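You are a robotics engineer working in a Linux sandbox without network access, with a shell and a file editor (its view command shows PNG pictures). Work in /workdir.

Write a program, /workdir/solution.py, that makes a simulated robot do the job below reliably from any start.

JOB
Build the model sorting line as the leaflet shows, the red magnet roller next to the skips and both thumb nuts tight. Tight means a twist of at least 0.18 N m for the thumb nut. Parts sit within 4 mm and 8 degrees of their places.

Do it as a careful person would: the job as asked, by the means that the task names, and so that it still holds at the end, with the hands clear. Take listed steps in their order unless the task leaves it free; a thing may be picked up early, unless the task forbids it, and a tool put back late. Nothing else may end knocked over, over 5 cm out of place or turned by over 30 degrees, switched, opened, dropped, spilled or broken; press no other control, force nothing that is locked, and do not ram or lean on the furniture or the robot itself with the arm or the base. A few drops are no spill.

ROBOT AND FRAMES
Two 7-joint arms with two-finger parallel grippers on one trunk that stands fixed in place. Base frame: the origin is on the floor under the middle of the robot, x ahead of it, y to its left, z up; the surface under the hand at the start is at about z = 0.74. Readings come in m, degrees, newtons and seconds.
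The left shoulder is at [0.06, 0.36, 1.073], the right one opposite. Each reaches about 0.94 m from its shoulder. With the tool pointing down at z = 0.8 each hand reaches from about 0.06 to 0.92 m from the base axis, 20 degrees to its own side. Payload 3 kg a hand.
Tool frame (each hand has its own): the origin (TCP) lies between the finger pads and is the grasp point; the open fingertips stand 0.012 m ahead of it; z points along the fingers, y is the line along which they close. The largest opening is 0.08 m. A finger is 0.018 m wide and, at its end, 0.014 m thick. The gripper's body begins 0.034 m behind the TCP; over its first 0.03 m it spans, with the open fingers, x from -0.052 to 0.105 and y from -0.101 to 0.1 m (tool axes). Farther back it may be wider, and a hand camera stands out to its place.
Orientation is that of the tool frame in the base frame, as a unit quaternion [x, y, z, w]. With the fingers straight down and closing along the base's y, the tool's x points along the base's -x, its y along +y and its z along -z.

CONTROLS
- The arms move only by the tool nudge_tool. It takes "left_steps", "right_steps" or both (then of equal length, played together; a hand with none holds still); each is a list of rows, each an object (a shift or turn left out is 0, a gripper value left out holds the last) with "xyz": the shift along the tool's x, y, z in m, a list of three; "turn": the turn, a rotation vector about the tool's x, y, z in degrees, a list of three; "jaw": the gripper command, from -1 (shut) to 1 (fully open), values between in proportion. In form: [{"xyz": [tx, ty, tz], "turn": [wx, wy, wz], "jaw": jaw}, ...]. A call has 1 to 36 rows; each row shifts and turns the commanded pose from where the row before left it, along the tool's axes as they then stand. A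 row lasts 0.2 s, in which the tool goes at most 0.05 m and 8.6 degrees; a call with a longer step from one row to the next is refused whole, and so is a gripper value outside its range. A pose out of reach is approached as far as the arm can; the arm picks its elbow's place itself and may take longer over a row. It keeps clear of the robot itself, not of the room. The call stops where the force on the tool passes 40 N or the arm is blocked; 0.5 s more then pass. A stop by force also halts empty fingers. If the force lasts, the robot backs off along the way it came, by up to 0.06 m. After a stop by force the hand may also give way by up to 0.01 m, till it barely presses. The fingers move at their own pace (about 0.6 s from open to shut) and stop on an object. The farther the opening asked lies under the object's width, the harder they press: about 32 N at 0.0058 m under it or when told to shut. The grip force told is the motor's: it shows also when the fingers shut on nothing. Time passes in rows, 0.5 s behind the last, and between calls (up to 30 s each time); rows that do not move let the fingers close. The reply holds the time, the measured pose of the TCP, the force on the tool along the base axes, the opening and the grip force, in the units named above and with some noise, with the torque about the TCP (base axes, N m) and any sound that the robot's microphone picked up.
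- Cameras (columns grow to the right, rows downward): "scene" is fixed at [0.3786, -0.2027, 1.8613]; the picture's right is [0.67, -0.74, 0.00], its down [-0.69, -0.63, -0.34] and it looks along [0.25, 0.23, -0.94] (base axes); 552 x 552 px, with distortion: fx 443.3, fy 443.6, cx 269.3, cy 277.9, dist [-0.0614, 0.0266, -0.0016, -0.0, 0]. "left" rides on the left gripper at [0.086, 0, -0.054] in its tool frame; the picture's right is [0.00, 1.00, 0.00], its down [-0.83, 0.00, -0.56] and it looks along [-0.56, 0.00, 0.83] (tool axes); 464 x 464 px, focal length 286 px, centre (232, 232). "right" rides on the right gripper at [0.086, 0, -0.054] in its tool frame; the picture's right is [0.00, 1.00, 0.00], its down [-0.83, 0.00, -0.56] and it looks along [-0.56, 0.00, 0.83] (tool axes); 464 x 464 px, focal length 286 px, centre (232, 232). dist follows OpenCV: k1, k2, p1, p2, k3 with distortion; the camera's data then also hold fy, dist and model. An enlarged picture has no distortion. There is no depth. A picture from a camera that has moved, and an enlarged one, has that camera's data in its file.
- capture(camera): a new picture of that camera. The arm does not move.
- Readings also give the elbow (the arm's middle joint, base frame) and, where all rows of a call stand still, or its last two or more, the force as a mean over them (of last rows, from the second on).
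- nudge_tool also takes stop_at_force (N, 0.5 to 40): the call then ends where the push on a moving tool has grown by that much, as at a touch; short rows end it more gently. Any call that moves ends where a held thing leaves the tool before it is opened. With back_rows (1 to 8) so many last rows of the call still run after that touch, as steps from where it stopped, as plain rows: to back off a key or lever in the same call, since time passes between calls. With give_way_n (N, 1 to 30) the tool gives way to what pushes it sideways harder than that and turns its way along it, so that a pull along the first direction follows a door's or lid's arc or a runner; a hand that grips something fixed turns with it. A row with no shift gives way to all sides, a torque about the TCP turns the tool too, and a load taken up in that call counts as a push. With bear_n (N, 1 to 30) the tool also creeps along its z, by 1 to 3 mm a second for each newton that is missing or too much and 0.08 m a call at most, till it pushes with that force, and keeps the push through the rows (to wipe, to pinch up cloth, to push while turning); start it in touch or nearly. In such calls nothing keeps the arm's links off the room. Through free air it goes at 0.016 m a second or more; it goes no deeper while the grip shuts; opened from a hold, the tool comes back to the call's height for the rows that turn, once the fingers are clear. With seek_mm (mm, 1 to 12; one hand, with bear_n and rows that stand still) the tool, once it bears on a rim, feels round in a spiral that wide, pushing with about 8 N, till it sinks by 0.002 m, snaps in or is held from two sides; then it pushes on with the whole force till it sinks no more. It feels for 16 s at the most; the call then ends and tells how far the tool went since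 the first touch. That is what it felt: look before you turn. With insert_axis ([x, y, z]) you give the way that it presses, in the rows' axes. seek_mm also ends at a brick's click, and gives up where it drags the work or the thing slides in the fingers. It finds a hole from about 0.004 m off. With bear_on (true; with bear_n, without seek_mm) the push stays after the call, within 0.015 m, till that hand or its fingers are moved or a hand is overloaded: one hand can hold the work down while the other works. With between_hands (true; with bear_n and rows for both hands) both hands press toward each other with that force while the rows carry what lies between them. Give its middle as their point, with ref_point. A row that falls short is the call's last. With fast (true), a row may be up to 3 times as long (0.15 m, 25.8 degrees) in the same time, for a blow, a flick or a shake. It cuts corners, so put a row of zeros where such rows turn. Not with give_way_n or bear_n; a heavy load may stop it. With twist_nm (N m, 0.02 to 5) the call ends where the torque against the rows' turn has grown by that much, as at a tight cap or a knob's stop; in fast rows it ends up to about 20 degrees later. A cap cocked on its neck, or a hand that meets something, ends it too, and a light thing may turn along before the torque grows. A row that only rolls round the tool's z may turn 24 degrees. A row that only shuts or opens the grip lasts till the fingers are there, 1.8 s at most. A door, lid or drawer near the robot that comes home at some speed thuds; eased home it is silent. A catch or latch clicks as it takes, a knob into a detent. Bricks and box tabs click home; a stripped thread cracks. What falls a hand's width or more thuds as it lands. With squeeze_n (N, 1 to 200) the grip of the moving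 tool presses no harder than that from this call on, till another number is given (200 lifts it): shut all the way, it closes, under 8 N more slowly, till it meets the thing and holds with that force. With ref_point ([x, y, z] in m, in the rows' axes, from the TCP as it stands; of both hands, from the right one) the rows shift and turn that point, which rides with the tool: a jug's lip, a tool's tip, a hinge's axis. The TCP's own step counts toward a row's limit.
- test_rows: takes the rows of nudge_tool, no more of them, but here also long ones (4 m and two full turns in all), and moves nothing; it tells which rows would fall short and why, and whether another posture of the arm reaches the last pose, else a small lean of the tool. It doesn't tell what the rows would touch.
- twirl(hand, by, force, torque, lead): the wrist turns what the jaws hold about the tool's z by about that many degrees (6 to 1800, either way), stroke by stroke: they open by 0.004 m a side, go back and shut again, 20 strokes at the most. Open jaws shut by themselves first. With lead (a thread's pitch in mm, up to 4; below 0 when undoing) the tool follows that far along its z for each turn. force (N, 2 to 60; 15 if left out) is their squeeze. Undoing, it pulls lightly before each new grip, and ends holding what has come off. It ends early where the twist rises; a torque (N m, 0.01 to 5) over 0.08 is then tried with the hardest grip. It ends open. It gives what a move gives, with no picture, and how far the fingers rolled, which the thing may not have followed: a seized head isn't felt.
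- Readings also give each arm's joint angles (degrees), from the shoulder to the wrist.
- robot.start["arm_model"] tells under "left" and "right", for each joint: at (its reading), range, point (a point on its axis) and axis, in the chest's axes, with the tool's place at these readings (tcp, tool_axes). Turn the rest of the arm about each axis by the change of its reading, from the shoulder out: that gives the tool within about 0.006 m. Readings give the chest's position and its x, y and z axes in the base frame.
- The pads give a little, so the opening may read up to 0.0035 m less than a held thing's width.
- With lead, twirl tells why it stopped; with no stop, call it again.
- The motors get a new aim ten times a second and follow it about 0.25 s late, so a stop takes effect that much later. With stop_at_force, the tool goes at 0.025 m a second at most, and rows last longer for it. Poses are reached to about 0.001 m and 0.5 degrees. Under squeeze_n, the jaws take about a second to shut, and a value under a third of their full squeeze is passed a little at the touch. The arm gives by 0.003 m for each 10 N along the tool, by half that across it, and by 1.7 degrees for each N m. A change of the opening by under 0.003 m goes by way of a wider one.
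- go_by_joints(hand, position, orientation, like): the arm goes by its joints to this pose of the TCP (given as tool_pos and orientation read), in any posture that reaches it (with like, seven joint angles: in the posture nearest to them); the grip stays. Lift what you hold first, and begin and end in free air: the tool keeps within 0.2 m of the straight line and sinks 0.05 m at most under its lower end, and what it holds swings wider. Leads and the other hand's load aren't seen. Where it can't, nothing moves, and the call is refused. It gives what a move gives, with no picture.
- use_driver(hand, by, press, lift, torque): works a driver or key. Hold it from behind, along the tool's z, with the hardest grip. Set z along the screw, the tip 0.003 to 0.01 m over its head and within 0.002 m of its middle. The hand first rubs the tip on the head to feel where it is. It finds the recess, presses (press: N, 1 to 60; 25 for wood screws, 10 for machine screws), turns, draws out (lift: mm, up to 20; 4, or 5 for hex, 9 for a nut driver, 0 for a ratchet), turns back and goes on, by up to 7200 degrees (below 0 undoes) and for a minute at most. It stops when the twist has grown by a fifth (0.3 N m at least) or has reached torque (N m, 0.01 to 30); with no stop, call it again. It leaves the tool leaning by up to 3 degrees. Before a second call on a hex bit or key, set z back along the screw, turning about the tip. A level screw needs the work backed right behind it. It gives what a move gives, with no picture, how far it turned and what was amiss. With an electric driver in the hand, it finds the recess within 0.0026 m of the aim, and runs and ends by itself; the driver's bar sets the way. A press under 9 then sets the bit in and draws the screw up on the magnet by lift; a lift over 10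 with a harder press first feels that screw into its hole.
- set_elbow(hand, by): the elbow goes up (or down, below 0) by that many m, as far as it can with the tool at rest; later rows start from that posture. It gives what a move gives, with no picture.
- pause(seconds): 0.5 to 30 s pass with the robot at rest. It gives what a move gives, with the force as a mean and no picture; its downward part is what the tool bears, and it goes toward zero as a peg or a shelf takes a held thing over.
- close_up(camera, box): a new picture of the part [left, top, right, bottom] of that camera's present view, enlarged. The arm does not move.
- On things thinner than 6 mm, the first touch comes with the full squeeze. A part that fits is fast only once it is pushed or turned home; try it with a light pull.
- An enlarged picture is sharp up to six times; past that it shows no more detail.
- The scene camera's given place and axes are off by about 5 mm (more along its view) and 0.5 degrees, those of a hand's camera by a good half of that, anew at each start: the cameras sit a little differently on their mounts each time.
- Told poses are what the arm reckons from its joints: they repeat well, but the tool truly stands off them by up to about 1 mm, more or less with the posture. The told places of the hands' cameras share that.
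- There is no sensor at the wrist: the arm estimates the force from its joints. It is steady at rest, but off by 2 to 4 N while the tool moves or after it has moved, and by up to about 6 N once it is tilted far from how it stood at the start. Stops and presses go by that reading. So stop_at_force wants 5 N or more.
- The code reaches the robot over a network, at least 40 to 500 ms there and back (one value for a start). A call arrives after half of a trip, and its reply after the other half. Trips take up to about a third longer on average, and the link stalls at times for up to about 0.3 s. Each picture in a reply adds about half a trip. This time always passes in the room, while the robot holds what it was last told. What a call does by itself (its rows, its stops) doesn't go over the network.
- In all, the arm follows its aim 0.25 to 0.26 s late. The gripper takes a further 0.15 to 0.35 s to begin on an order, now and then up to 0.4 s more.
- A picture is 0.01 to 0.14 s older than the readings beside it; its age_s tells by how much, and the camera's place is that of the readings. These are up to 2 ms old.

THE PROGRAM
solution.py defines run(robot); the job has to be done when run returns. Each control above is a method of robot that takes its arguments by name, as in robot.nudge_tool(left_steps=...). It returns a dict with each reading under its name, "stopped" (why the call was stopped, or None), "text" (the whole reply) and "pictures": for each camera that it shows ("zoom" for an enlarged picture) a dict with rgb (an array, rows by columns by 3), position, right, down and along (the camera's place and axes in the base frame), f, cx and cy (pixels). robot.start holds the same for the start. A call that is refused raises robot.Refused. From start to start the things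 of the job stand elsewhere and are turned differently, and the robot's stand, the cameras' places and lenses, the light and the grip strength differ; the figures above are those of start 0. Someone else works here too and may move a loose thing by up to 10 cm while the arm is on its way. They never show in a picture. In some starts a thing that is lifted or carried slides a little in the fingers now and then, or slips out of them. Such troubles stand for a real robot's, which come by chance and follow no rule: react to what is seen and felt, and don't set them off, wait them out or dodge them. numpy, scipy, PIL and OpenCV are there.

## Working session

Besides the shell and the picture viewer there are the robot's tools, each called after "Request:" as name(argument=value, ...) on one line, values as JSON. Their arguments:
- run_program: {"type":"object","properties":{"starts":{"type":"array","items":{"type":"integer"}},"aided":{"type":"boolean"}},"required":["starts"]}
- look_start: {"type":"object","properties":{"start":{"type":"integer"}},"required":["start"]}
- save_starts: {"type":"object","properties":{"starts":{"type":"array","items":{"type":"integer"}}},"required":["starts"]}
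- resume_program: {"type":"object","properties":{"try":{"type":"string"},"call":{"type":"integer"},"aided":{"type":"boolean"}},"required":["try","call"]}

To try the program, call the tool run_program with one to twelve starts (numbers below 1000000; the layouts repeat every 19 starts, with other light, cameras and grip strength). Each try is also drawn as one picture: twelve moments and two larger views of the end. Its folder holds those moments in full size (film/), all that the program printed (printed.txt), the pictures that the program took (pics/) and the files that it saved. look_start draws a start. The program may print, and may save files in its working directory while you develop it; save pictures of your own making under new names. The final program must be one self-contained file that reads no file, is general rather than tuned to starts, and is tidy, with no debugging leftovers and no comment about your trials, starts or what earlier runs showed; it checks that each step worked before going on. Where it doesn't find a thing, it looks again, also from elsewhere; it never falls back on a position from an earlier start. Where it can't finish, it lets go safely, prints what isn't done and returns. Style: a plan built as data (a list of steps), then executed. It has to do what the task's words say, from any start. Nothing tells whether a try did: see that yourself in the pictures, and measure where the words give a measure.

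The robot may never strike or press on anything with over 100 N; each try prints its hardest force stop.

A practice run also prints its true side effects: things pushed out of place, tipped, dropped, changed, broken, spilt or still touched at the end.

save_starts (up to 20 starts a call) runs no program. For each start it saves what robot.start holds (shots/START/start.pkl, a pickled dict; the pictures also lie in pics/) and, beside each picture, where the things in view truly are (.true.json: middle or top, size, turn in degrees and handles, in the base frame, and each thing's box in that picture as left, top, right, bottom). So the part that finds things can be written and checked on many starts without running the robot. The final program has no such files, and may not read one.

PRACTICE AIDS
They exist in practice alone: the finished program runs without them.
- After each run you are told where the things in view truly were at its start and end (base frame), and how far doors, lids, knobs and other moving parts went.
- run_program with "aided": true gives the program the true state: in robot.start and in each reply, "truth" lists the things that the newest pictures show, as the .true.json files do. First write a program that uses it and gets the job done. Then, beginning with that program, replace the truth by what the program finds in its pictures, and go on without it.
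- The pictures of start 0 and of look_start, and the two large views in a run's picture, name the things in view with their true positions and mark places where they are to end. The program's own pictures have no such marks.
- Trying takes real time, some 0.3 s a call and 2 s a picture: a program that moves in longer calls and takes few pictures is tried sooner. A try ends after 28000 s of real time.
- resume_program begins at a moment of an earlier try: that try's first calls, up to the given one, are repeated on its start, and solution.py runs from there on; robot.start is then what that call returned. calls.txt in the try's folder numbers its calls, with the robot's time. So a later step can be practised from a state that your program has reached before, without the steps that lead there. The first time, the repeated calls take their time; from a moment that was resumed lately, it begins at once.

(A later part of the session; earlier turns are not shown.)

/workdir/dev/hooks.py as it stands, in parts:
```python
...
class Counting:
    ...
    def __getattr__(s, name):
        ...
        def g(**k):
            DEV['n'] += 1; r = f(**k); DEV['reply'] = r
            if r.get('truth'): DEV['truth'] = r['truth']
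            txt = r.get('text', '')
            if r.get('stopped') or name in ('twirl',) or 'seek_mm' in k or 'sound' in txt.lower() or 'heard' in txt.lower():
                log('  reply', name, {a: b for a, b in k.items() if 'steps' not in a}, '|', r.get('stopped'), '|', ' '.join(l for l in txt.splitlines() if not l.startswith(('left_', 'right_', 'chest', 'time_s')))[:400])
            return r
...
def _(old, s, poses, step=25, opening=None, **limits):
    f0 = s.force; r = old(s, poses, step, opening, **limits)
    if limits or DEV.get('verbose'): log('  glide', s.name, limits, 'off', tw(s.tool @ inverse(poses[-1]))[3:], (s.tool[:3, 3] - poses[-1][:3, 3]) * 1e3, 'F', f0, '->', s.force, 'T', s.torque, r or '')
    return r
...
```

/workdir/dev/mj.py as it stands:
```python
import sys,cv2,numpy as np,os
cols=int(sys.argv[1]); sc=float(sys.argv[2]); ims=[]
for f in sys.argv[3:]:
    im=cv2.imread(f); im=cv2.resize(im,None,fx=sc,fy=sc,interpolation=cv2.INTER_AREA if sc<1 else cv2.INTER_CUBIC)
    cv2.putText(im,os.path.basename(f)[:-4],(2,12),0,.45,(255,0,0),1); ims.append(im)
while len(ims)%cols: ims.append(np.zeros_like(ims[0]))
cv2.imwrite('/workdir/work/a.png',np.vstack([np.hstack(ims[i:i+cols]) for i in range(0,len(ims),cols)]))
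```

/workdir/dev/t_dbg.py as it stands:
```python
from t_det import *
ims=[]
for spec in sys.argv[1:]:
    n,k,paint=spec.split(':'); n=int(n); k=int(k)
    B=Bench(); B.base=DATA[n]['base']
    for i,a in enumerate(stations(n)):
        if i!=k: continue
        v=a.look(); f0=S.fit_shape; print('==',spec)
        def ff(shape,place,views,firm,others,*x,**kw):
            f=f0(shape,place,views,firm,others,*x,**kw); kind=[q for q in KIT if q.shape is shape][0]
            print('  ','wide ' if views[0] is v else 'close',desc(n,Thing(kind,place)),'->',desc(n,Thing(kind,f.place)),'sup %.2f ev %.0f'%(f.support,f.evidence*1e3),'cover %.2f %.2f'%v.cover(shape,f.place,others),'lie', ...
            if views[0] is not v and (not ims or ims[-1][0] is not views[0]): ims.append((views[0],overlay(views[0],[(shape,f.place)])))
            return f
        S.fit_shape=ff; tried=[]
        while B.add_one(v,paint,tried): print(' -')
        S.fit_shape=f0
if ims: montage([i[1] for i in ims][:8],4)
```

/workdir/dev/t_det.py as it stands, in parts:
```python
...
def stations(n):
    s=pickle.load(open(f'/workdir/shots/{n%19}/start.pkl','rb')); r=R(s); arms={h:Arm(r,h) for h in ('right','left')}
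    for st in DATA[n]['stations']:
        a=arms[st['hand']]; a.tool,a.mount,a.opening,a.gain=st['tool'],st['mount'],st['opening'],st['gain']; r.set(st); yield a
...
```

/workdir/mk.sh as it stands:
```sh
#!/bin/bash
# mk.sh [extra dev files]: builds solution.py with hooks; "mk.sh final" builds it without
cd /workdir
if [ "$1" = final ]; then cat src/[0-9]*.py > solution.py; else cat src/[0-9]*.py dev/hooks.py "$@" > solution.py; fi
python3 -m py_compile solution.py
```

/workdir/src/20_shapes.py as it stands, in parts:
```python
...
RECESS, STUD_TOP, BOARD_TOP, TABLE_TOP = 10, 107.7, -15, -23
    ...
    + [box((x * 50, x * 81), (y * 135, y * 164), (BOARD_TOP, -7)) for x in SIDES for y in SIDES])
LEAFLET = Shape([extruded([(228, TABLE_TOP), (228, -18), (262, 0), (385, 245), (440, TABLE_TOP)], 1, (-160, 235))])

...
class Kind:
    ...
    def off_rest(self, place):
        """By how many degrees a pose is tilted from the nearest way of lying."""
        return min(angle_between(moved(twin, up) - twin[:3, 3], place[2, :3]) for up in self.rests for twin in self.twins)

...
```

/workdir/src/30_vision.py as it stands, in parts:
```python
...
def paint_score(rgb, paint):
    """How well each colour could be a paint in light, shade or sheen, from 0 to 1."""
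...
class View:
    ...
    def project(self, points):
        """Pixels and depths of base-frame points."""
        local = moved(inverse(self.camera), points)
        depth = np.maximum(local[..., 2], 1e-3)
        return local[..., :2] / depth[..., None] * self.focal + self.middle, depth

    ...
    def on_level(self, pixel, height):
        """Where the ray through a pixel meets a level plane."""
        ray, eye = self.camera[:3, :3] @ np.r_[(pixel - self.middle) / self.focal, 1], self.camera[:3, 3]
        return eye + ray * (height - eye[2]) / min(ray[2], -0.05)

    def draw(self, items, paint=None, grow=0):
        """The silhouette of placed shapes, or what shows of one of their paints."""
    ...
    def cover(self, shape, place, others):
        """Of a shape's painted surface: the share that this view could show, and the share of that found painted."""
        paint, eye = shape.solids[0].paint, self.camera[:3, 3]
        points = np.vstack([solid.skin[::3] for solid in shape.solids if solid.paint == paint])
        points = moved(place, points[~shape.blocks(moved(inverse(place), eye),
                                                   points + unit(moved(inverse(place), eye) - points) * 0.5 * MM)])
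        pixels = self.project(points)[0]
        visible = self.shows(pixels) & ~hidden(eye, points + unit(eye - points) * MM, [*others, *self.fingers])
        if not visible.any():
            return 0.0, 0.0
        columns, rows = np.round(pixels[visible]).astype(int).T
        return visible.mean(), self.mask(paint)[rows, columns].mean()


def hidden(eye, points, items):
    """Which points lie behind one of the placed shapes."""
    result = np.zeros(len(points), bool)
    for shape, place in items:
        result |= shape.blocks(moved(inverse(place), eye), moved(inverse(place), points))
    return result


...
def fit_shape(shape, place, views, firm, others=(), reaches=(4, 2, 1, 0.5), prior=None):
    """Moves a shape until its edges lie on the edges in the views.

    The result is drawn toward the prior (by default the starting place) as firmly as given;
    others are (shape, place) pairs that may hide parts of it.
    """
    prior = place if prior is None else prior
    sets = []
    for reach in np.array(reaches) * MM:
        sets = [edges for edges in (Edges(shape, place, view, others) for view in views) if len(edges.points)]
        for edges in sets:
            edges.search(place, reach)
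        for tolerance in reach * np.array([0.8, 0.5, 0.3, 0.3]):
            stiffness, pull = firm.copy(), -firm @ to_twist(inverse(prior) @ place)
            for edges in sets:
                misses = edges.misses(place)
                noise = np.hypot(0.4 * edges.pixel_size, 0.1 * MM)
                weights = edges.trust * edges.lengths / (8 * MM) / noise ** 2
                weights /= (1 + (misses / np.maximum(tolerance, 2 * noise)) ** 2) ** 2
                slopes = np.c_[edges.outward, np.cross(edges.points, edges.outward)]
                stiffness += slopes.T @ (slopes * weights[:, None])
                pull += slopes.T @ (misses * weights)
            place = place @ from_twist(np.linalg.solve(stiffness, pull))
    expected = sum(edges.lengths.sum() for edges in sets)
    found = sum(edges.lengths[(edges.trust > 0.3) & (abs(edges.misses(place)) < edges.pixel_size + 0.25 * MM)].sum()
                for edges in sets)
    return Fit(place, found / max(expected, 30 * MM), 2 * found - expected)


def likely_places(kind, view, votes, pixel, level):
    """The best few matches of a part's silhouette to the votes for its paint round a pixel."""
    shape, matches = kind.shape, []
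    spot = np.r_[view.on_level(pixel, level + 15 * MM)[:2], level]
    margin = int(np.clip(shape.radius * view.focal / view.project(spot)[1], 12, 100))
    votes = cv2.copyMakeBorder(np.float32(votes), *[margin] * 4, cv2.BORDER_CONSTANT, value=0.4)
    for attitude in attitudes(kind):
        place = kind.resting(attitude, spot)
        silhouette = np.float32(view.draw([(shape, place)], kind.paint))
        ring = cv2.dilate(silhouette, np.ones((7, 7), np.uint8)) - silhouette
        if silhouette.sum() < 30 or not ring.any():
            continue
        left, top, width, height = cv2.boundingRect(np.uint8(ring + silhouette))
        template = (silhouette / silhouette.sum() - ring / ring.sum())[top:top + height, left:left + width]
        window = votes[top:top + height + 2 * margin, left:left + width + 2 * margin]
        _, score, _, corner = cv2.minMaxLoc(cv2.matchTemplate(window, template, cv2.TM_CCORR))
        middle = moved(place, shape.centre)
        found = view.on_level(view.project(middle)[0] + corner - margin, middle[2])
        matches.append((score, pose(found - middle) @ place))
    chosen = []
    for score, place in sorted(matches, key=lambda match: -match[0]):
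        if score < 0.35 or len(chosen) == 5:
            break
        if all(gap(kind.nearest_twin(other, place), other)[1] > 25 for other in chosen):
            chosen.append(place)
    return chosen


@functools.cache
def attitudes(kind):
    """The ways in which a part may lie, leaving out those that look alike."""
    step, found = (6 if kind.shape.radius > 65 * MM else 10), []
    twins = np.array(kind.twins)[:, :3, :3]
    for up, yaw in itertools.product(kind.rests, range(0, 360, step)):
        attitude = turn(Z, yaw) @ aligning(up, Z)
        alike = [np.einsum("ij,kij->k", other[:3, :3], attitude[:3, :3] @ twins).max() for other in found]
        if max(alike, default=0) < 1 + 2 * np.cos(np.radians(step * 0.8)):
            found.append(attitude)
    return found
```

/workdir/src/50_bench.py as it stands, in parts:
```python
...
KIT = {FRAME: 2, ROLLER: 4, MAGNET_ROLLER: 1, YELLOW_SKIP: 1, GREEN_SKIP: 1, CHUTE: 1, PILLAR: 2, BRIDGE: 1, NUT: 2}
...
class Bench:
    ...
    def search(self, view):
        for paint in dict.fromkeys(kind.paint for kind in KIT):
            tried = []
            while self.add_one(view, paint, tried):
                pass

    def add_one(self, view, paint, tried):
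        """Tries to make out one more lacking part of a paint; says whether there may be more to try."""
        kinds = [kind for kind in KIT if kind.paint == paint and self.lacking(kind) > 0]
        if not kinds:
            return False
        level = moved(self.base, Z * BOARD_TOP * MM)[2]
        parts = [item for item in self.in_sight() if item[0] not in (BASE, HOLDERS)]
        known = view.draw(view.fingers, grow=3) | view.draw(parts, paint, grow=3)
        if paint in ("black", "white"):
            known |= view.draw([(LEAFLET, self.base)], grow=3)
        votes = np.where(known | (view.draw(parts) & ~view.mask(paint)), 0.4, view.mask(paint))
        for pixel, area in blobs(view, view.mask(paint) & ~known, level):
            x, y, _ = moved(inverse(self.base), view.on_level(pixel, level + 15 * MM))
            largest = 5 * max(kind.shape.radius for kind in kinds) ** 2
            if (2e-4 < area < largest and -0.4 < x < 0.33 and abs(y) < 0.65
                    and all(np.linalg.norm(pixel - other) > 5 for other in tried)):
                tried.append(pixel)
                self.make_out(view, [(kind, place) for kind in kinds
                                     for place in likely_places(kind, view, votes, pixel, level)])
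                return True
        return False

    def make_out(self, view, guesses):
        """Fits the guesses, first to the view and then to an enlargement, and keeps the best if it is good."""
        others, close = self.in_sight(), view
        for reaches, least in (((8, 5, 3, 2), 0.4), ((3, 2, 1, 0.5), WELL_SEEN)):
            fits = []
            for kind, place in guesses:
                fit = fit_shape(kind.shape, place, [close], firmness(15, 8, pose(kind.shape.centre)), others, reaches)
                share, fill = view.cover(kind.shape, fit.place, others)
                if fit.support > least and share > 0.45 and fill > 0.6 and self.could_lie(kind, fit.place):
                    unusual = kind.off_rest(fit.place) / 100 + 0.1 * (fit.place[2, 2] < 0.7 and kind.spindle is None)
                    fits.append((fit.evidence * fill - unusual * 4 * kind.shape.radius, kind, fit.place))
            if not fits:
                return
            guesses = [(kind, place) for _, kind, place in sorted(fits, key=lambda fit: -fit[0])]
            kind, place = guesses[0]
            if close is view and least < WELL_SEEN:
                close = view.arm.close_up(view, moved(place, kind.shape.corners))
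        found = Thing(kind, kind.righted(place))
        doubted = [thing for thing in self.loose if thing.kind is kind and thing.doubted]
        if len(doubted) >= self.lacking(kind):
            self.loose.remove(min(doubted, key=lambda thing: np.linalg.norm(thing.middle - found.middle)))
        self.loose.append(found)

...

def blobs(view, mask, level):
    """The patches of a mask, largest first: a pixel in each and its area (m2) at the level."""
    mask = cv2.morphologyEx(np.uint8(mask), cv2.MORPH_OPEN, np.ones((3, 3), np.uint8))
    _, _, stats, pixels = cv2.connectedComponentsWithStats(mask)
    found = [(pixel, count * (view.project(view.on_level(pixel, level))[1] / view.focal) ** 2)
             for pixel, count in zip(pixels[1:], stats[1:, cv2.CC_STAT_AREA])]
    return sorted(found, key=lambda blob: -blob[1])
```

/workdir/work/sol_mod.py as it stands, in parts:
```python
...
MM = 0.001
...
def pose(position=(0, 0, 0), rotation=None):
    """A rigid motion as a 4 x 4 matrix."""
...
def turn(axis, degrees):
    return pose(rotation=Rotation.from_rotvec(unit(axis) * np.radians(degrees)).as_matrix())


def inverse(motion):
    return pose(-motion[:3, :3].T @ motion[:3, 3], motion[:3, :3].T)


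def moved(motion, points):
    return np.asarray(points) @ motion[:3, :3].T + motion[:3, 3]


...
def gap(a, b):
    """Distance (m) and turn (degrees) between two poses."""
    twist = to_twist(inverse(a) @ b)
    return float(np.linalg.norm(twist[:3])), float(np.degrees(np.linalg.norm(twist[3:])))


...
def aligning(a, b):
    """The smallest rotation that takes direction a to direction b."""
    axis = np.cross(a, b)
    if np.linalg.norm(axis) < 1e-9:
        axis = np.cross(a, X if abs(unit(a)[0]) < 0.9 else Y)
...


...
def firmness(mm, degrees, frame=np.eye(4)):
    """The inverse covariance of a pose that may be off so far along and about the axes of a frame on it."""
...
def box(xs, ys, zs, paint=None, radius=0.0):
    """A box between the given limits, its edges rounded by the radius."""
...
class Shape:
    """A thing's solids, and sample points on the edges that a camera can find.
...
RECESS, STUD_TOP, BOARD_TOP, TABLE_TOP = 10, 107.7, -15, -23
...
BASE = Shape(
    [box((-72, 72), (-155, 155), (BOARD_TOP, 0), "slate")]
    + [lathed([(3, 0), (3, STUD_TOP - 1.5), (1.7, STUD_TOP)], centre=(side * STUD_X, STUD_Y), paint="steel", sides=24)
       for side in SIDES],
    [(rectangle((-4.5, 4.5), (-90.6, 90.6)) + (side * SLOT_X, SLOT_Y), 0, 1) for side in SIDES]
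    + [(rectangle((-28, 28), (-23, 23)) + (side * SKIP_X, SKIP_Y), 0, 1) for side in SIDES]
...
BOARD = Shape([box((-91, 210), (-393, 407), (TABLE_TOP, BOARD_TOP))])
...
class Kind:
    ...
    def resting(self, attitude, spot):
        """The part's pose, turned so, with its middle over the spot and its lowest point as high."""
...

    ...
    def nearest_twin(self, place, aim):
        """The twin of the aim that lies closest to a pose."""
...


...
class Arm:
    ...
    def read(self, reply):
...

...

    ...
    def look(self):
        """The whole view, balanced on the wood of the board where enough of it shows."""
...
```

```bash
cd /workdir && python3 - <<'E'
p='src/30_vision.py'; s=open(p).read()
a=s.index('        if not visible.any():\n            return 0.0, 0.0'); b=s.index('def hidden(')
s=s[:a]+'''        inner = cv2.erode(np.uint8(self.draw([(shape, place)], paint)), np.ones((3, 3), np.uint8))
        columns, rows = np.round(pixels[visible]).astype(int).T
        colours = self.smooth[rows, columns][inner[rows, columns] > 0]
        return visible.mean(), paint_score(colours, paint).mean() if len(colours) else 0.0


'''+s[b:]
s=s.replace('''                stiffness += slopes.T @ (slopes * weights[:, None])
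                pull += slopes.T @ (misses * weights)
''','''                swell = 0.5 * edges.pixel_size * (edges.paints != "rim")  # blur may widen or narrow a whole outline
                shared = slopes.T @ (swell * weights) / (1 + swell ** 2 @ weights)
                stiffness += slopes.T @ (slopes * weights[:, None]) - np.outer(shared, slopes.T @ (swell * weights))
                pull += slopes.T @ (misses * weights) - shared * (swell @ (misses * weights))
''')
a=s.index('def likely_places'); 
s=s[:a]+'''def likely_places(kind, view, votes, pixel, level):
    """For each way of lying, the best matches of a part's silhouette to the votes for its paint round a pixel."""
    shape, matches = kind.shape, []
    spot = np.r_[view.on_level(pixel, level + 15 * MM)[:2], level]
    margin = int(np.clip(shape.radius * view.focal / view.project(spot)[1], 12, 100))
    votes = cv2.copyMakeBorder(np.float32(votes), *[margin] * 4, cv2.BORDER_CONSTANT, value=0.4)
    for rest, attitude in attitudes(kind):
        place = kind.resting(attitude, spot)
        silhouette = view.draw([(shape, place)], kind.paint)
        if silhouette.sum() < 30:
            continue
        grown = cv2.dilate(np.uint8(silhouette), np.ones((7, 7), np.uint8))
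        left, top, width, height = cv2.boundingRect(grown)
        inner, outer = (np.float32(image[top:top + height, left:left + width]) for image in (silhouette, grown))
        template = inner / inner.sum() - (outer - inner) / max(1, (outer - inner).sum())
        window = votes[top:top + height + 2 * margin, left:left + width + 2 * margin]
        _, score, _, corner = cv2.minMaxLoc(cv2.matchTemplate(window, template, cv2.TM_CCORR))
        middle = moved(place, shape.centre)
        found = view.on_level(view.project(middle)[0] + corner - margin, middle[2])
        matches.append((score + 0.1 * (rest == 0), rest, pose(found - middle) @ place))
    chosen, least = [], max([0.35] + [match[0] - 0.2 for match in matches])
    for score, rest, place in sorted(matches, key=lambda match: -match[0]):
        rivals = [other for way, other in chosen if way == rest]
        if score > least and len(rivals) < 2 and all(
                gap(kind.nearest_twin(other, place), other)[1] > 25 for other in rivals):
            chosen.append((rest, place))
    return [place for _, place in chosen]


@functools.cache
def attitudes(kind):
    """The ways in which a part may lie (by the number of the rest), leaving out those that look alike."""
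    step, found = (6 if kind.shape.radius > 65 * MM else 10), []
    twins = np.array(kind.twins)[:, :3, :3]
    for (rest, up), yaw in itertools.product(enumerate(kind.rests), range(0, 360, step)):
        attitude = turn(Z, yaw) @ aligning(up, Z)
        alike = [np.einsum("ij,kij->k", other[:3, :3], attitude[:3, :3] @ twins).max() for _, other in found]
        if max(alike, default=0) < 1 + 2 * np.cos(np.radians(step * 0.8)):
            found.append((rest, attitude))
    return found


'''
open(p,'w').write(s)

p='src/50_bench.py'; s=open(p).read()
s=s.replace("for paint in dict.fromkeys(kind.paint for kind in KIT):","for paint in sorted(dict.fromkeys(kind.paint for kind in KIT), key=lambda paint: paint == \"black\"):")
s=s.replace('''                self.make_out(view, [(kind, place) for kind in kinds
                                     for place in likely_places(kind, view, votes, pixel, level)])''','''                floor = moved(self.base, Z * floor_at(x / MM, y / MM) * MM)[2]
                self.make_out(view, [(kind, place) for kind in kinds
                                     for place in likely_places(kind, view, votes, pixel, floor)])''')
s=s.replace('''                fit = fit_shape(kind.shape, place, [close], firmness(15, 8, pose(kind.shape.centre)), others, reaches)
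''','''                upright = inverse(place) @ pose(moved(place, kind.shape.centre))
                fit = fit_shape(kind.shape, place, [close], firmness((15, 15, 3), (4, 4, 15), upright), others, reaches)
''')
s=s.replace('''def blobs(''','''def floor_at(x, y):
    """The height of what a loose part would lie on, all in mm in the base's frame."""
    for solid in (BASE.solids[0], BOARD.solids[0]):
        low, high = solid.corners.min(axis=0) / MM, solid.corners.max(axis=0) / MM
        if low[0] < x < high[0] and low[1] < y < high[1]:
            return high[2]
    return TABLE_TOP


def blobs(''')
open(p,'w').write(s)
E
cd dev; export OMP_NUM_THREADS=1 OPENBLAS_NUM_THREADS=1; time python3 t_det.py
```

```text
0  0 6s z10 +redrol 4/1  1 3s z6 +yelski 1/0 +greski 3/1 +pilpil 1/0 +pilpil 1/0 +thunut 1/9 +thunut 0/0  2 1s z1 +cambri 1/5  3 1s z1 +feechu 1/0  4 0s z0   LACK 
1  0 6s z10   1 5s z8 +yelski 2/0 +greski 3/1 +feechu 1/0 +pilpil 3/0 +cambri 1/1 +thunut 1/0 +thunut 1/0  2 0s z1 +pilpil 2/0  3 0s z0   4 0s z0   LACK 
11  0 6s z10   1 5s z8 +yelski 1/1 +greski 2/1 +feechu 3/1 +pilpil 1/0 +pilpil 1/0 +thunut 1/0 +thunut 2/36  2 1s z1 +cambri 1/3  3 0s z0   4 0s z0   LACK 
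12  0 7s z10   1 5s z9 +yelski 2/0 +greski 2/2 +feechu 1/0 +pilpil 1/0 +pilpil 3/4 +cambri 1/89 +thunut 1/0 +thunut 5/177  2 0s z0   3 0s z0   4 0s z0   LACK 
13  0 5s z10   1 4s z8 +yelski 0/1 +greski 1/1 +pilpil 2/0 +pilpil 1/0 +cambri 1/5 +thunut 0/10 +thunut 1/10  2 1s z1 +feechu 2/3  3 0s z0   4 0s z0   LACK 
17  0 6s z10   1 4s z7 +yelski 1/1 +greski 1/1 +pilpil 2/0 +pilpil 2/0 +cambri 2/1 +thunut 91/0 +thunut 1/1  2 1s z0   3 1s z1 +feechu 0/0  4 0s z0   LACK 
2  0 5s z10   1 4s z9 +yelski 0/0 +greski 3/1 +feechu 2/1 +pilpil 2/0 +pilpil 2/0 +cambri 1/4 +thunut 1/2 +thunut 2/173  2 0s z0   3 0s z0   4 0s z0   LACK 
21  0 4s z9 +redrol 4/1  1 5s z8 +yelski 2/0 +greski 1/1 +feechu 2/0 +pilpil 3/0 +cambri 1/4 +thunut 1/1 +thunut 1/0  2 0s z2 +pilpil 2/0  3 0s z0   4 0s z0   LACK 
22  0 5s z10 +pilpil 677/97  1 4s z7 +yelski 1/0 +greski 1/0 +pilpil 1/0 +cambri 2/8 +thunut 1/2 +thunut 1/0  2 1s z1 +feechu 1/0  3 0s z0   4 0s z0   LACK 
30  0 5s z10   1 4s z8 +yelski 1/1 +greski 1/1 +feechu 4/1 +pilpil 1/0 +pilpil 1/0 +thunut 2/35 +thunut 1/1  2 1s z1 +cambri 2/3  3 0s z0   4 0s z0   LACK 
36  0 5s z10   1 4s z6 +yelski 2/1 +greski 0/1 +cambri 1/1 +thunut 91/0 +thunut 2/1  2 1s z2 +pilpil 4/2 +pilpil 1/0  3 1s z1 +feechu 1/0  4 0s z0   LACK 
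real	1m8.319s
user	2m3.814s
sys	0m1.590s
```

```bash
cd /workdir/dev && export OMP_NUM_THREADS=1 OPENBLAS_NUM_THREADS=1; python3 t_dbg.py 22:0:white 12:1:black 2:1:black | grep -E "close|==" | grep -E "nut [0-9]/|pil|=="; python3 - <<'E'
import cv2
im=cv2.imread('/workdir/work/a.png'); cv2.imwrite('/workdir/work/a.png',cv2.resize(im,None,fx=.65,fy=.65,interpolation=cv2.INTER_AREA))
E
```

```text
== 22:0:white
   close pilpil 680/91 -> pilpil 677/97 sup 0.62 ev 51 cover 1.00 0.88 lie True
== 12:1:black
   close thunut 1/1 -> thunut 1/0 sup 0.87 ev 86 cover 1.00 0.89 lie True
   close thunut 1/178 -> thunut 5/176 sup 0.86 ev 84 cover 1.00 0.99 lie True
   close thunut 3/28 -> thunut 1/23 sup 0.56 ev 14 cover 1.00 0.91 lie True
   close thunut 3/29 -> thunut 0/16 sup 0.55 ev 11 cover 1.00 0.89 lie True
   close thunut 1/1 -> thunut 1/0 sup 0.91 ev 96 cover 1.00 0.96 lie True
   close thunut 1/178 -> thunut 5/177 sup 0.94 ev 103 cover 1.00 0.99 lie True
   close thunut 4/30 -> thunut 1/28 sup 0.48 ev -5 cover 1.00 0.95 lie True
   close thunut 4/32 -> thunut 2/30 sup 0.55 ev 12 cover 1.00 0.96 lie True
== 2:1:black
   close thunut 0/1 -> thunut 1/0 sup 0.86 ev 85 cover 1.00 0.86 lie True
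   close thunut 1/179 -> thunut 4/176 sup 0.83 ev 78 cover 1.00 0.94 lie True
   close thunut 3/26 -> thunut 1/4 sup 0.82 ev 77 cover 1.00 0.90 lie True
   close thunut 3/28 -> thunut 1/2 sup 0.88 ev 90 cover 1.00 0.95 lie True
   close thunut 0/1 -> thunut 1/0 sup 0.76 ev 62 cover 1.00 0.85 lie True
   close thunut 1/177 -> thunut 2/173 sup 0.93 ev 98 cover 1.00 1.00 lie True
   close thunut 3/29 -> thunut 1/25 sup 0.40 ev -23 cover 1.00 0.89 lie True
   close thunut 3/31 -> thunut 1/33 sup 0.39 ev -24 cover 1.00 0.94 lie True
   close thunut 9/91 -> thunut 6/96 sup 0.37 ev -26 cover 1.00 0.95 lie True
```

View /workdir/work/a.png

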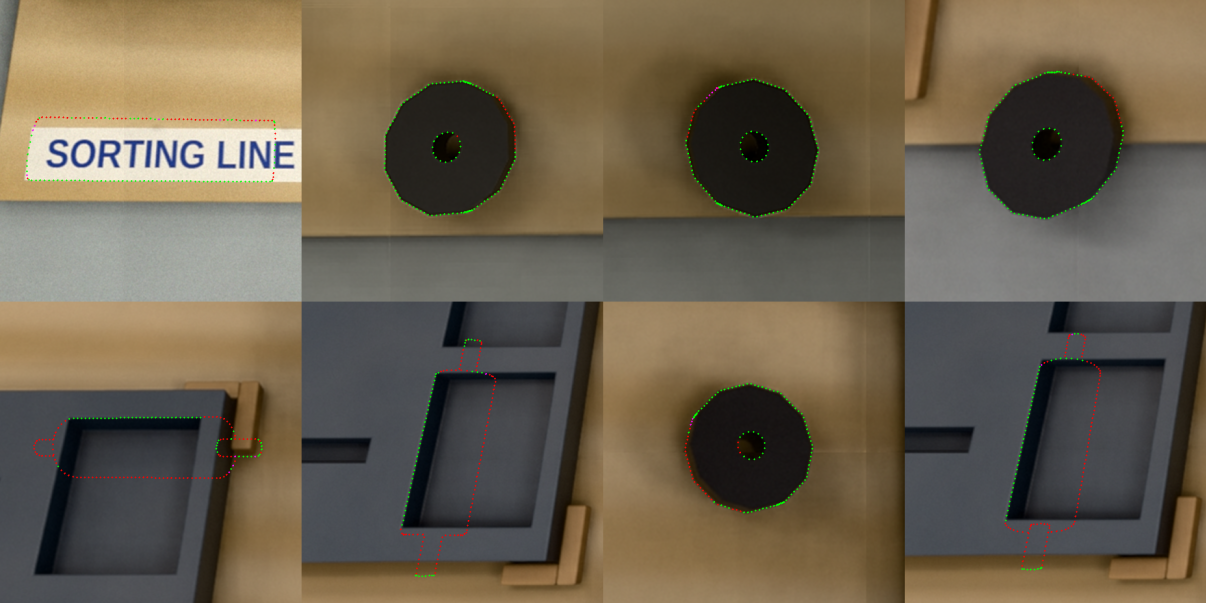

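```bash
cd /workdir/dev && python3 - <<'E'
from t_det import *
a=next(stations(22)); v=a.look()
for p in ((117,393),(121,373),(235,373),(233,394)): print(moved(inverse(DATA[22]['base']),v.on_level(463-np.array(p),.748))*1e3)
E
cd /workdir && python3 - <<'E'
p='src/20_shapes.py'; s=open(p).read()
s=s.replace('LEAFLET = Shape(','LABEL = Shape([box((-86, -63), (285, 402), (BOARD_TOP, BOARD_TOP + 0.2))])\nLEAFLET = Shape(')
open(p,'w').write(s)
p='src/50_bench.py'; s=open(p).read()
s=s.replace("known |= view.draw([(LEAFLET, self.base)], grow=3)","known |= view.draw([(LEAFLET, self.base), (LABEL, self.base)], grow=3)")
s=s.replace("((8, 5, 3, 2), 0.4)","((8, 5, 3, 2), 0.5)")
s=s.replace('''                    unusual = kind.off_rest(fit.place) / 100 + 0.1 * (fit.place[2, 2] < 0.7 and kind.spindle is None)
                    fits.append((fit.evidence * fill - unusual * 4 * kind.shape.radius, kind, fit.place))''','''                    toppled = fit.place[2, 2] < 0.7 and kind.spindle is None
                    fits.append((fit.evidence - (kind.off_rest(fit.place) + 45 * toppled) * MM, kind, fit.place))''')
open(p,'w').write(s)
E
cd dev; export OMP_NUM_THREADS=1 OPENBLAS_NUM_THREADS=1; python3 t_det.py 2 12 22 11
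```

```text
[-82.105 392.841 -15.4  ]
[-65.517 391.619 -15.4  ]
[-65.153 283.955 -15.4  ]
[-82.562 285.822 -15.4  ]
2  0 5s z8   1 5s z9 +yelski 0/0 +greski 3/1 +feechu 2/1 +pilpil 2/0 +pilpil 2/0 +cambri 1/4 +thunut 1/2 +thunut 1/0  2 0s z0   3 0s z0   4 0s z0   LACK 
12  0 6s z8   1 4s z9 +yelski 2/0 +greski 2/2 +feechu 1/0 +pilpil 1/0 +pilpil 3/4 +cambri 1/89 +thunut 1/0 +thunut 1/0  2 0s z0   3 0s z0   4 0s z0   LACK 
22  0 5s z8   1 4s z7 +yelski 1/0 +greski 1/0 +pilpil 1/0 +cambri 2/8 +thunut 1/0 +thunut 1/0  2 1s z2 +feechu 1/0 +pilpil 2/0  3 0s z0   4 0s z0   LACK 
11  0 5s z7   1 5s z8 +yelski 1/1 +greski 2/1 +feechu 3/1 +pilpil 1/0 +pilpil 1/0 +thunut 1/0 +thunut 2/36  2 1s z1 +cambri 1/3  3 0s z0   4 0s z0   LACK 
```

```bash
cd /workdir && sed -i 's/box((-86, -63), (285, 402)/box((-83, -65), (284, 393)/' src/20_shapes.py && ./mk.sh
```

```text
(no output)
```

Request:
run_program(starts=[5])

```text
start 5: the program ran to its end; ended at 259 s after 144 calls; force stops 0; side effects: line roller0 is still touched; picture: runs/010_start5/film.png
truly, at the start (base frame, m): side frame middle [0.722, 0.275, 0.779], turned -90.0 degrees; pillar middle [0.765, -0.31, 0.79], turned -90.0 degrees; green skip middle [0.68, -0.235, 0.768], turned -90.0 degrees; side frame middle [0.778, 0.275, 0.779], turned -90.0 degrees; pillar middle [0.765, -0.37, 0.79], turned -90.0 degrees; yellow skip middle [0.68, -0.31, 0.768], turned -90.0 degrees; roller middle [0.625, 0.354, 0.762], turned -90.0 degrees; roller middle [0.625, 0.274, 0.762], turned -90.0 degrees; roller middle [0.625, 0.234, 0.762], turned -90.0 degrees; roller middle [0.625, 0.194, 0.762], turned -90.0 degrees; magnet roller middle [0.625, 0.314, 0.762], turned -90.0 degrees; feed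 chute middle [0.842, -0.31, 0.79], turned -171.0 degrees; camera bridge middle [0.645, -0.377, 0.767], turned -90.0 degrees; thumb nut middle [0.543, -0.225, 0.756], turned -151.0 degrees; thumb nut middle [0.541, -0.288, 0.756], turned -35.0 degrees; orange t-shirt middle [0.604, 0.557, 0.77], its own corners (two of the hem, then the upper outer ends) [[0.636, 0.568, 0.748], [0.61, 0.575, 0.741], [0.546, 0.643, 0.741], [0.631, 0.457, 0.742]], the middle of its top edge [0.56, 0.54, 0.742], 22% lying open
truly, at the end (base frame, m): side frame middle [0.565, -0.011, 0.787], turned -90.0 degrees; pillar middle [0.765, -0.31, 0.79], turned -90.0 degrees; green skip middle [0.68, -0.235, 0.768], turned -90.0 degrees; side frame middle [0.634, -0.01, 0.782], turned -90.0 degrees; pillar middle [0.765, -0.37, 0.79], turned -90.0 degrees; yellow skip middle [0.68, -0.31, 0.768], turned -90.0 degrees; roller middle [0.6, -0.046, 0.809], turned -90.0 degrees; roller middle [0.625, 0.274, 0.762], turned -90.0 degrees; roller middle [0.625, 0.234, 0.762], turned -90.0 degrees; roller middle [0.625, 0.194, 0.762], turned -90.0 degrees; magnet roller middle [0.6, -0.082, 0.807], turned -92.0 degrees; feed chute middle [0.842, -0.31, 0.79], turned -171.0 degrees; camera bridge middle [0.645, -0.377, 0.767], turned -90.0 degrees; thumb nut middle [0.543, -0.225, 0.756], turned -151.0 degrees; thumb nut middle [0.541, -0.288, 0.756], turned -35.0 degrees; sorting line base middle [0.6, -0.017, 0.809], turned -90.0 degrees
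at_force': 7} off [-0.16  0.12  0.05] [-0.26  0.16  1.5 ] F [ 1.2 -1.5  0.3] -> [ 1.3 -1.4  2.1] T [0.18 0.17 0.01] 
[115]   reply nudge_tool {'stop_at_force': 7} | stopped in row 9 (left hand): the force on the tool changed by as much as was asked; the commanded pose now lies on the row's line, as far along as the tool got | left joints allow a turn about the tool's z of: [270.0, -100.0] stopped in row 9 (left hand): the force on the tool changed by as much as was asked; the commanded pose now lies on the row's line, as far along as the tool got
[115]   glide left {'stop_at_force': 7} off [-0.05  0.    0.05] [-0.26  0.26  6.1 ] F [ 1.3 -1.4  2.1] -> [ 1.1 -1.4 -0.6] T [0.05 0.05 0.07] stopped in row 9 (left hand): the force on the tool changed by as much as was asked; the commanded pose now lies on the row's line, as far along as the tool got
[117] TAKE left black roller [ 26.04 372.47  -1.65] grasp [6.  0.  3.5] x [-1.  0.  0.] z [ 0.  0. -1.] cpu 41 real 382 sim 203.7
[120] examine black roller change [ 0.48 -0.56  0.23  0.   -0.34 -0.26] support 0.97
[124]   move 4 calls off [-0.4   0.43  0.48] [ 0.   -0.08  0.06]
[125]   glide left {'stop_at_force': 8} off [ 0.   -0.08  0.06] [-0.29 -0.56 -0.02] F [ 1.5 -1.3 -1.5] -> [ 0.1 -0.3  0.6] T [ 0.05 -0.09  0.17] 
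[130] held black roller change(tool) [-0.44 -0.   -0.15 -0.07 -0.25  0.08] support 0.96 opening 0.0184
[134] held black roller change(tool) [ 0.   -0.02 -0.03  0.09  0.05 -0.16] support 0.75 opening 0.0184
[135] base change [ 0.42 -0.64 -3.12 -0.89 -0.03  0.29] support 0.8
[139]   move 4 calls off [ 0.09 -0.2   0.  ] [-0.07  0.04 -0.09]
[141] held black roller change(tool) [-0.06 -0.    0.05  0.03 -0.    0.02] support 0.66 opening 0.0184
[142] base change [-0.02 -0.26 -0.71 -0.32 -0.17  0.12] support 0.67
[143]   move 1 calls off [ 0.14 -0.08  0.18] [-0.01 -0.13  0.22]
[144]   glide left {'stop_at_force': 7} off [-0.12  0.1   0.11] [ 0.04 -0.28  3.08] F [ 0.3 -1.5  0.3] -> [ 0.5 -0.5  5.9] T [0.25 0.22 0.09] 
[144] SETBACK blocked
[144] Traceback (most recent call last):
  File "solution.py", line 1471, in run
    try: (globals().get('dev_run') or _run)(robot)
         ~~~~~~~~~~~~~~~~~~~~~~~~~~~~~~~~~~^^^^^^^
  File "solution.py", line 1355, in run
    job.do(step)
    ~~~~~~^^^^^^
  File "solution.py", line 1347, in do
    self.set_in(arm, step)
    ~~~~~~~~~~~^^^^^^^^^^^
  File "solution.py", line 1335, in set_in
    raise Setback("blocked")
<run_path>.Setback: blocked

[144] END cpu 46 real 471
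```

```bash
cd /workdir && python3 - <<'E'
p='dev/hooks.py'; s=open(p).read()
s=s.replace("""            if r.get('stopped') or name in""","""            if name in""")
s=s.replace("'T', s.torque, r or '')","'T', s.torque, (r or '')[:17])")
open(p,'w').write(s)
E
grep -v "reply\|scan" runs/010_start5/printed.txt | cut -c1-190 | head -64; ls runs/010_start5/dbg/*.jpg | sed 's/.*dbg.//' | tr '\n' ' '
```

```text
[7] right mount [ 2.69  1.03 -0.95 -0.13  0.02  0.44] base [599.67 -16.7  763.57   0.     0.    -0.12] 0.96
[14] left mount [ 0.65  1.71 -1.75  0.18  0.02  0.04] base [600.17 -16.91 764.21  -0.     0.     0.18] 0.92
[36] TAKE left side frame [177.93 293.33  14.55] grasp [ 0. 18. 48.] x [ 0. -1.  0.] z [ 0.  0. -1.] cpu 17 real 85 sim None
[39] examine side frame change [-0.15  0.34  1.3   0.83  0.05 -0.02] support 0.99
[41]   move 2 calls off [ 0.25 -0.11 -0.36] [-0.18  0.05 -0.17]
[42]   glide left {'stop_at_force': 8} off [ 0.14 -0.28  0.31] [ 0.   -0.36  0.04] F [ 0.4 -2.  -0.2] -> [ 0.5 -2.5  0.2] T [0.13 0.05 0.14] 
[46] held side frame change(tool) [ 0.38  0.02  0.63  0.18 -0.33 -0.06] support 1.0 opening 0.0076
[48] held side frame change(tool) [ 0.01 -0.01 -0.05 -0.14  0.34 -0.09] support 1.0 opening 0.0078
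[48] base change [ 0.78 -0.04 -0.08  0.19 -0.14  0.28] support 0.95
[49]   move 1 calls off [-0.18 -0.02 -0.15] [-0.26 -0.07  0.15]
[50] held side frame change(tool) [ 0.04 -0.03  0.15  0.43  0.13  0.01] support 0.97 opening 0.0078
[50] base change [-0.08 -0.12  0.08 -0.05  0.05  0.08] support 0.95
[54]   move 4 calls off [-0.28  0.35 -0.87] [-0.15 -0.09  0.07]
[55]   glide left {'stop_at_force': 7} off [-0.39 -0.17 -0.01] [-0.18 -0.05  0.83] F [ 0.7 -1.9 -1.1] -> [ 0.2 -0.6  2.9] T [ 0.03  0.04 -0.04] 
[56]   glide left {'stop_at_force': 7} off [-0.39 -0.01 -0.09] [-0.18  0.35  7.33] F [ 0.2 -0.6  2.9] -> [ 0.8 -0.4  0.8] T [ 0.06  0.08 -0.04] stopped in row 5 (left hand): the force on the
[61] TAKE left side frame [122.5  292.18  13.74] grasp [ 0. 18. 48.] x [ 0. -1.  0.] z [ 0.  0. -1.] cpu 21 real 180 sim None
[63] examine side frame change [ 0.75  0.32  1.21  0.64 -0.07  0.12] support 0.99
[64]   move 1 calls off [ 0.05 -0.2   0.43] [-0.15 -0.2  -0.06]
[65]   glide left {'stop_at_force': 8} off [0.01 0.12 0.1 ] [-0.3   0.3  -0.67] F [ 0.9 -2.3  0.4] -> [ 0.1 -2.2  1.4] T [0.24 0.03 0.08] 
[69] held side frame change(tool) [-0.33  0.02  0.11  0.06  0.04 -0.09] support 1.0 opening 0.0076
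[71] held side frame change(tool) [ 0.02 -0.01 -0.48  0.04  0.22 -0.05] support 0.99 opening 0.0078
[71] base change [ 0.1   0.21 -0.16 -0.11 -0.03 -0.06] support 0.78
[75]   move 4 calls off [0.19 0.07 0.09] [ 0.15 -0.19  0.3 ]
[76] held side frame change(tool) [ 0.03  0.06  1.52  0.06  1.2  -0.05] support 0.93 opening 0.0078
[76] base change [-0.7  -1.39 -1.99 -0.42  0.25  0.14] support 0.65
[80]   move 4 calls off [-0.15 -0.15  0.04] [-0.01  0.1  -0.29]
[81]   glide left {'stop_at_force': 7} off [-0.41  0.02 -0.12] [-0.05 -0.05  1.24] F [ 0.9 -1.9 -1.5] -> [ 0.9 -2.3  3.1] T [0.1  0.01 0.16] 
[82]   glide left {'stop_at_force': 7} off [-0.33 -0.22  0.04] [-0.15  0.05  8.04] F [ 0.9 -2.3  3.1] -> [ 0.6 -1.7  1.2] T [0.   0.12 0.17] stopped in row 5 (left hand): the force on the to
[84] TAKE left red magnet roller [ 27.07 333.35   1.53] grasp [6.  0.  3.5] x [-1.  0.  0.] z [ 0.  0. -1.] cpu 24 real 267 sim 152.8
[87] examine red magnet roller change [ 0.35 -0.69  0.57 -0.    0.74  0.06] support 0.92
[91]   move 4 calls off [-0.75  0.83 -0.72] [-0.11 -0.04 -0.05]
[92]   glide left {'stop_at_force': 8} off [-0.11 -0.04 -0.05] [ 1.1  -0.27  0.37] F [ 0.6 -3.4  0.1] -> [ 0.9 -1.4  0.5] T [0.19 0.1  0.16] 
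[97] held red magnet roller change(tool) [ 0.78 -0.03 -0.1  -0.01 -0.14 -0.16] support 0.89 opening 0.0186
[101] held red magnet roller change(tool) [ 0.21  0.05 -0.17  0.03  0.15 -0.11] support 0.8 opening 0.0186
[102] base change [-0.42  0.75  1.75  0.09  0.05 -0.16] support 0.75
[106]   move 4 calls off [0.05 0.37 0.33] [0.06 0.17 0.12]
[108] held red magnet roller change(tool) [-0.33  0.    0.27  0.11 -0.22 -0.13] support 0.68 opening 0.0186
[109] base change [ 0.03  0.07  0.52  0.22  0.06 -0.03] support 0.77
[113]   move 4 calls off [ 0.24 -0.34 -0.3 ] [-0.05  0.    0.05]
[114]   glide left {'stop_at_force': 7} off [-0.16  0.12  0.05] [-0.26  0.16  1.5 ] F [ 1.2 -1.5  0.3] -> [ 1.3 -1.4  2.1] T [0.18 0.17 0.01] 
[115]   glide left {'stop_at_force': 7} off [-0.05  0.    0.05] [-0.26  0.26  6.1 ] F [ 1.3 -1.4  2.1] -> [ 1.1 -1.4 -0.6] T [0.05 0.05 0.07] stopped in row 9 (left hand): the force on the t
[117] TAKE left black roller [ 26.04 372.47  -1.65] grasp [6.  0.  3.5] x [-1.  0.  0.] z [ 0.  0. -1.] cpu 41 real 382 sim 203.7
[120] examine black roller change [ 0.48 -0.56  0.23  0.   -0.34 -0.26] support 0.97
[124]   move 4 calls off [-0.4   0.43  0.48] [ 0.   -0.08  0.06]
[125]   glide left {'stop_at_force': 8} off [ 0.   -0.08  0.06] [-0.29 -0.56 -0.02] F [ 1.5 -1.3 -1.5] -> [ 0.1 -0.3  0.6] T [ 0.05 -0.09  0.17] 
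[130] held black roller change(tool) [-0.44 -0.   -0.15 -0.07 -0.25  0.08] support 0.96 opening 0.0184
[134] held black roller change(tool) [ 0.   -0.02 -0.03  0.09  0.05 -0.16] support 0.75 opening 0.0184
[135] base change [ 0.42 -0.64 -3.12 -0.89 -0.03  0.29] support 0.8
[139]   move 4 calls off [ 0.09 -0.2   0.  ] [-0.07  0.04 -0.09]
[141] held black roller change(tool) [-0.06 -0.    0.05  0.03 -0.    0.02] support 0.66 opening 0.0184
[142] base change [-0.02 -0.26 -0.71 -0.32 -0.17  0.12] support 0.67
[143]   move 1 calls off [ 0.14 -0.08  0.18] [-0.01 -0.13  0.22]
[144]   glide left {'stop_at_force': 7} off [-0.12  0.1   0.11] [ 0.04 -0.28  3.08] F [ 0.3 -1.5  0.3] -> [ 0.5 -0.5  5.9] T [0.25 0.22 0.09] 
[144] SETBACK blocked
[144] Traceback (most recent call last):
  File "solution.py", line 1471, in run
    try: (globals().get('dev_run') or _run)(robot)
         ~~~~~~~~~~~~~~~~~~~~~~~~~~~~~~~~~~^^^^^^^
  File "solution.py", line 1355, in run
    job.do(step)
    ~~~~~~^^^^^^
  File "solution.py", line 1347, in do
    self.set_in(arm, step)
    ~~~~~~~~~~~^^^^^^^^^^^
001_7_calib.jpg 002_14_calib.jpg 003_18_found.jpg 004_19_found.jpg 005_20_found.jpg 006_21_reject.jpg 007_22_found.jpg 008_23_found.jpg 009_24_found.jpg 010_25_found.jpg 011_25_scan.jpg 012_29_found.jpg 013_30_found.jpg 014_31_found.jpg 015_32_found.jpg 016_33_found.jpg 017_34_found.jpg 018_35_found.jpg 019_36_found.jpg 020_36_scan.jpg 021_39_scan.jpg 022_39_examine.jpg 023_46_held.jpg 024_48_held.jpg 025_48_base.jpg 026_50_held.jpg 027_50_base.jpg 028_61_found.jpg 029_61_scan.jpg 030_63_examine.jpg 031_69_held.jpg 032_71_held.jpg 033_71_base.jpg 034_76_held.jpg 035_76_base.jpg 036_87_examine.jpg 037_97_held.jpg 038_101_held.jpg 039_102_base.jpg 040_102_base.jpg 041_108_held.jpg 042_109_base.jpg 043_109_base.jpg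 044_120_examine.jpg 045_130_held.jpg 046_134_held.jpg 047_135_base.jpg 048_135_base.jpg 049_141_held.jpg 050_142_base.jpg 051_142_base.jpg 
```

```bash
cd /workdir/runs/010_start5/dbg && python3 ../../../dev/mj.py 3 1 026* 034* 036* 042* 049* 051*
```

```text
Traceback (most recent call last):
  File "/workdir/runs/010_start5/dbg/../../../dev/mj.py", line 4, in <module>
    im=cv2.imread(f); im=cv2.resize(im,None,fx=sc,fy=sc,interpolation=cv2.INTER_AREA if sc<1 else cv2.INTER_CUBIC)
                         ~~~~~~~~~~^^^^^^^^^^^^^^^^^^^^^^^^^^^^^^^^^^^^^^^^^^^^^^^^^^^^^^^^^^^^^^^^^^^^^^^^^^^^^^^
cv2.error: OpenCV(4.12.0) /io/opencv/modules/imgproc/src/resize.cpp:4208: error: (-215:Assertion failed) !ssize.empty() in function 'resize'
```

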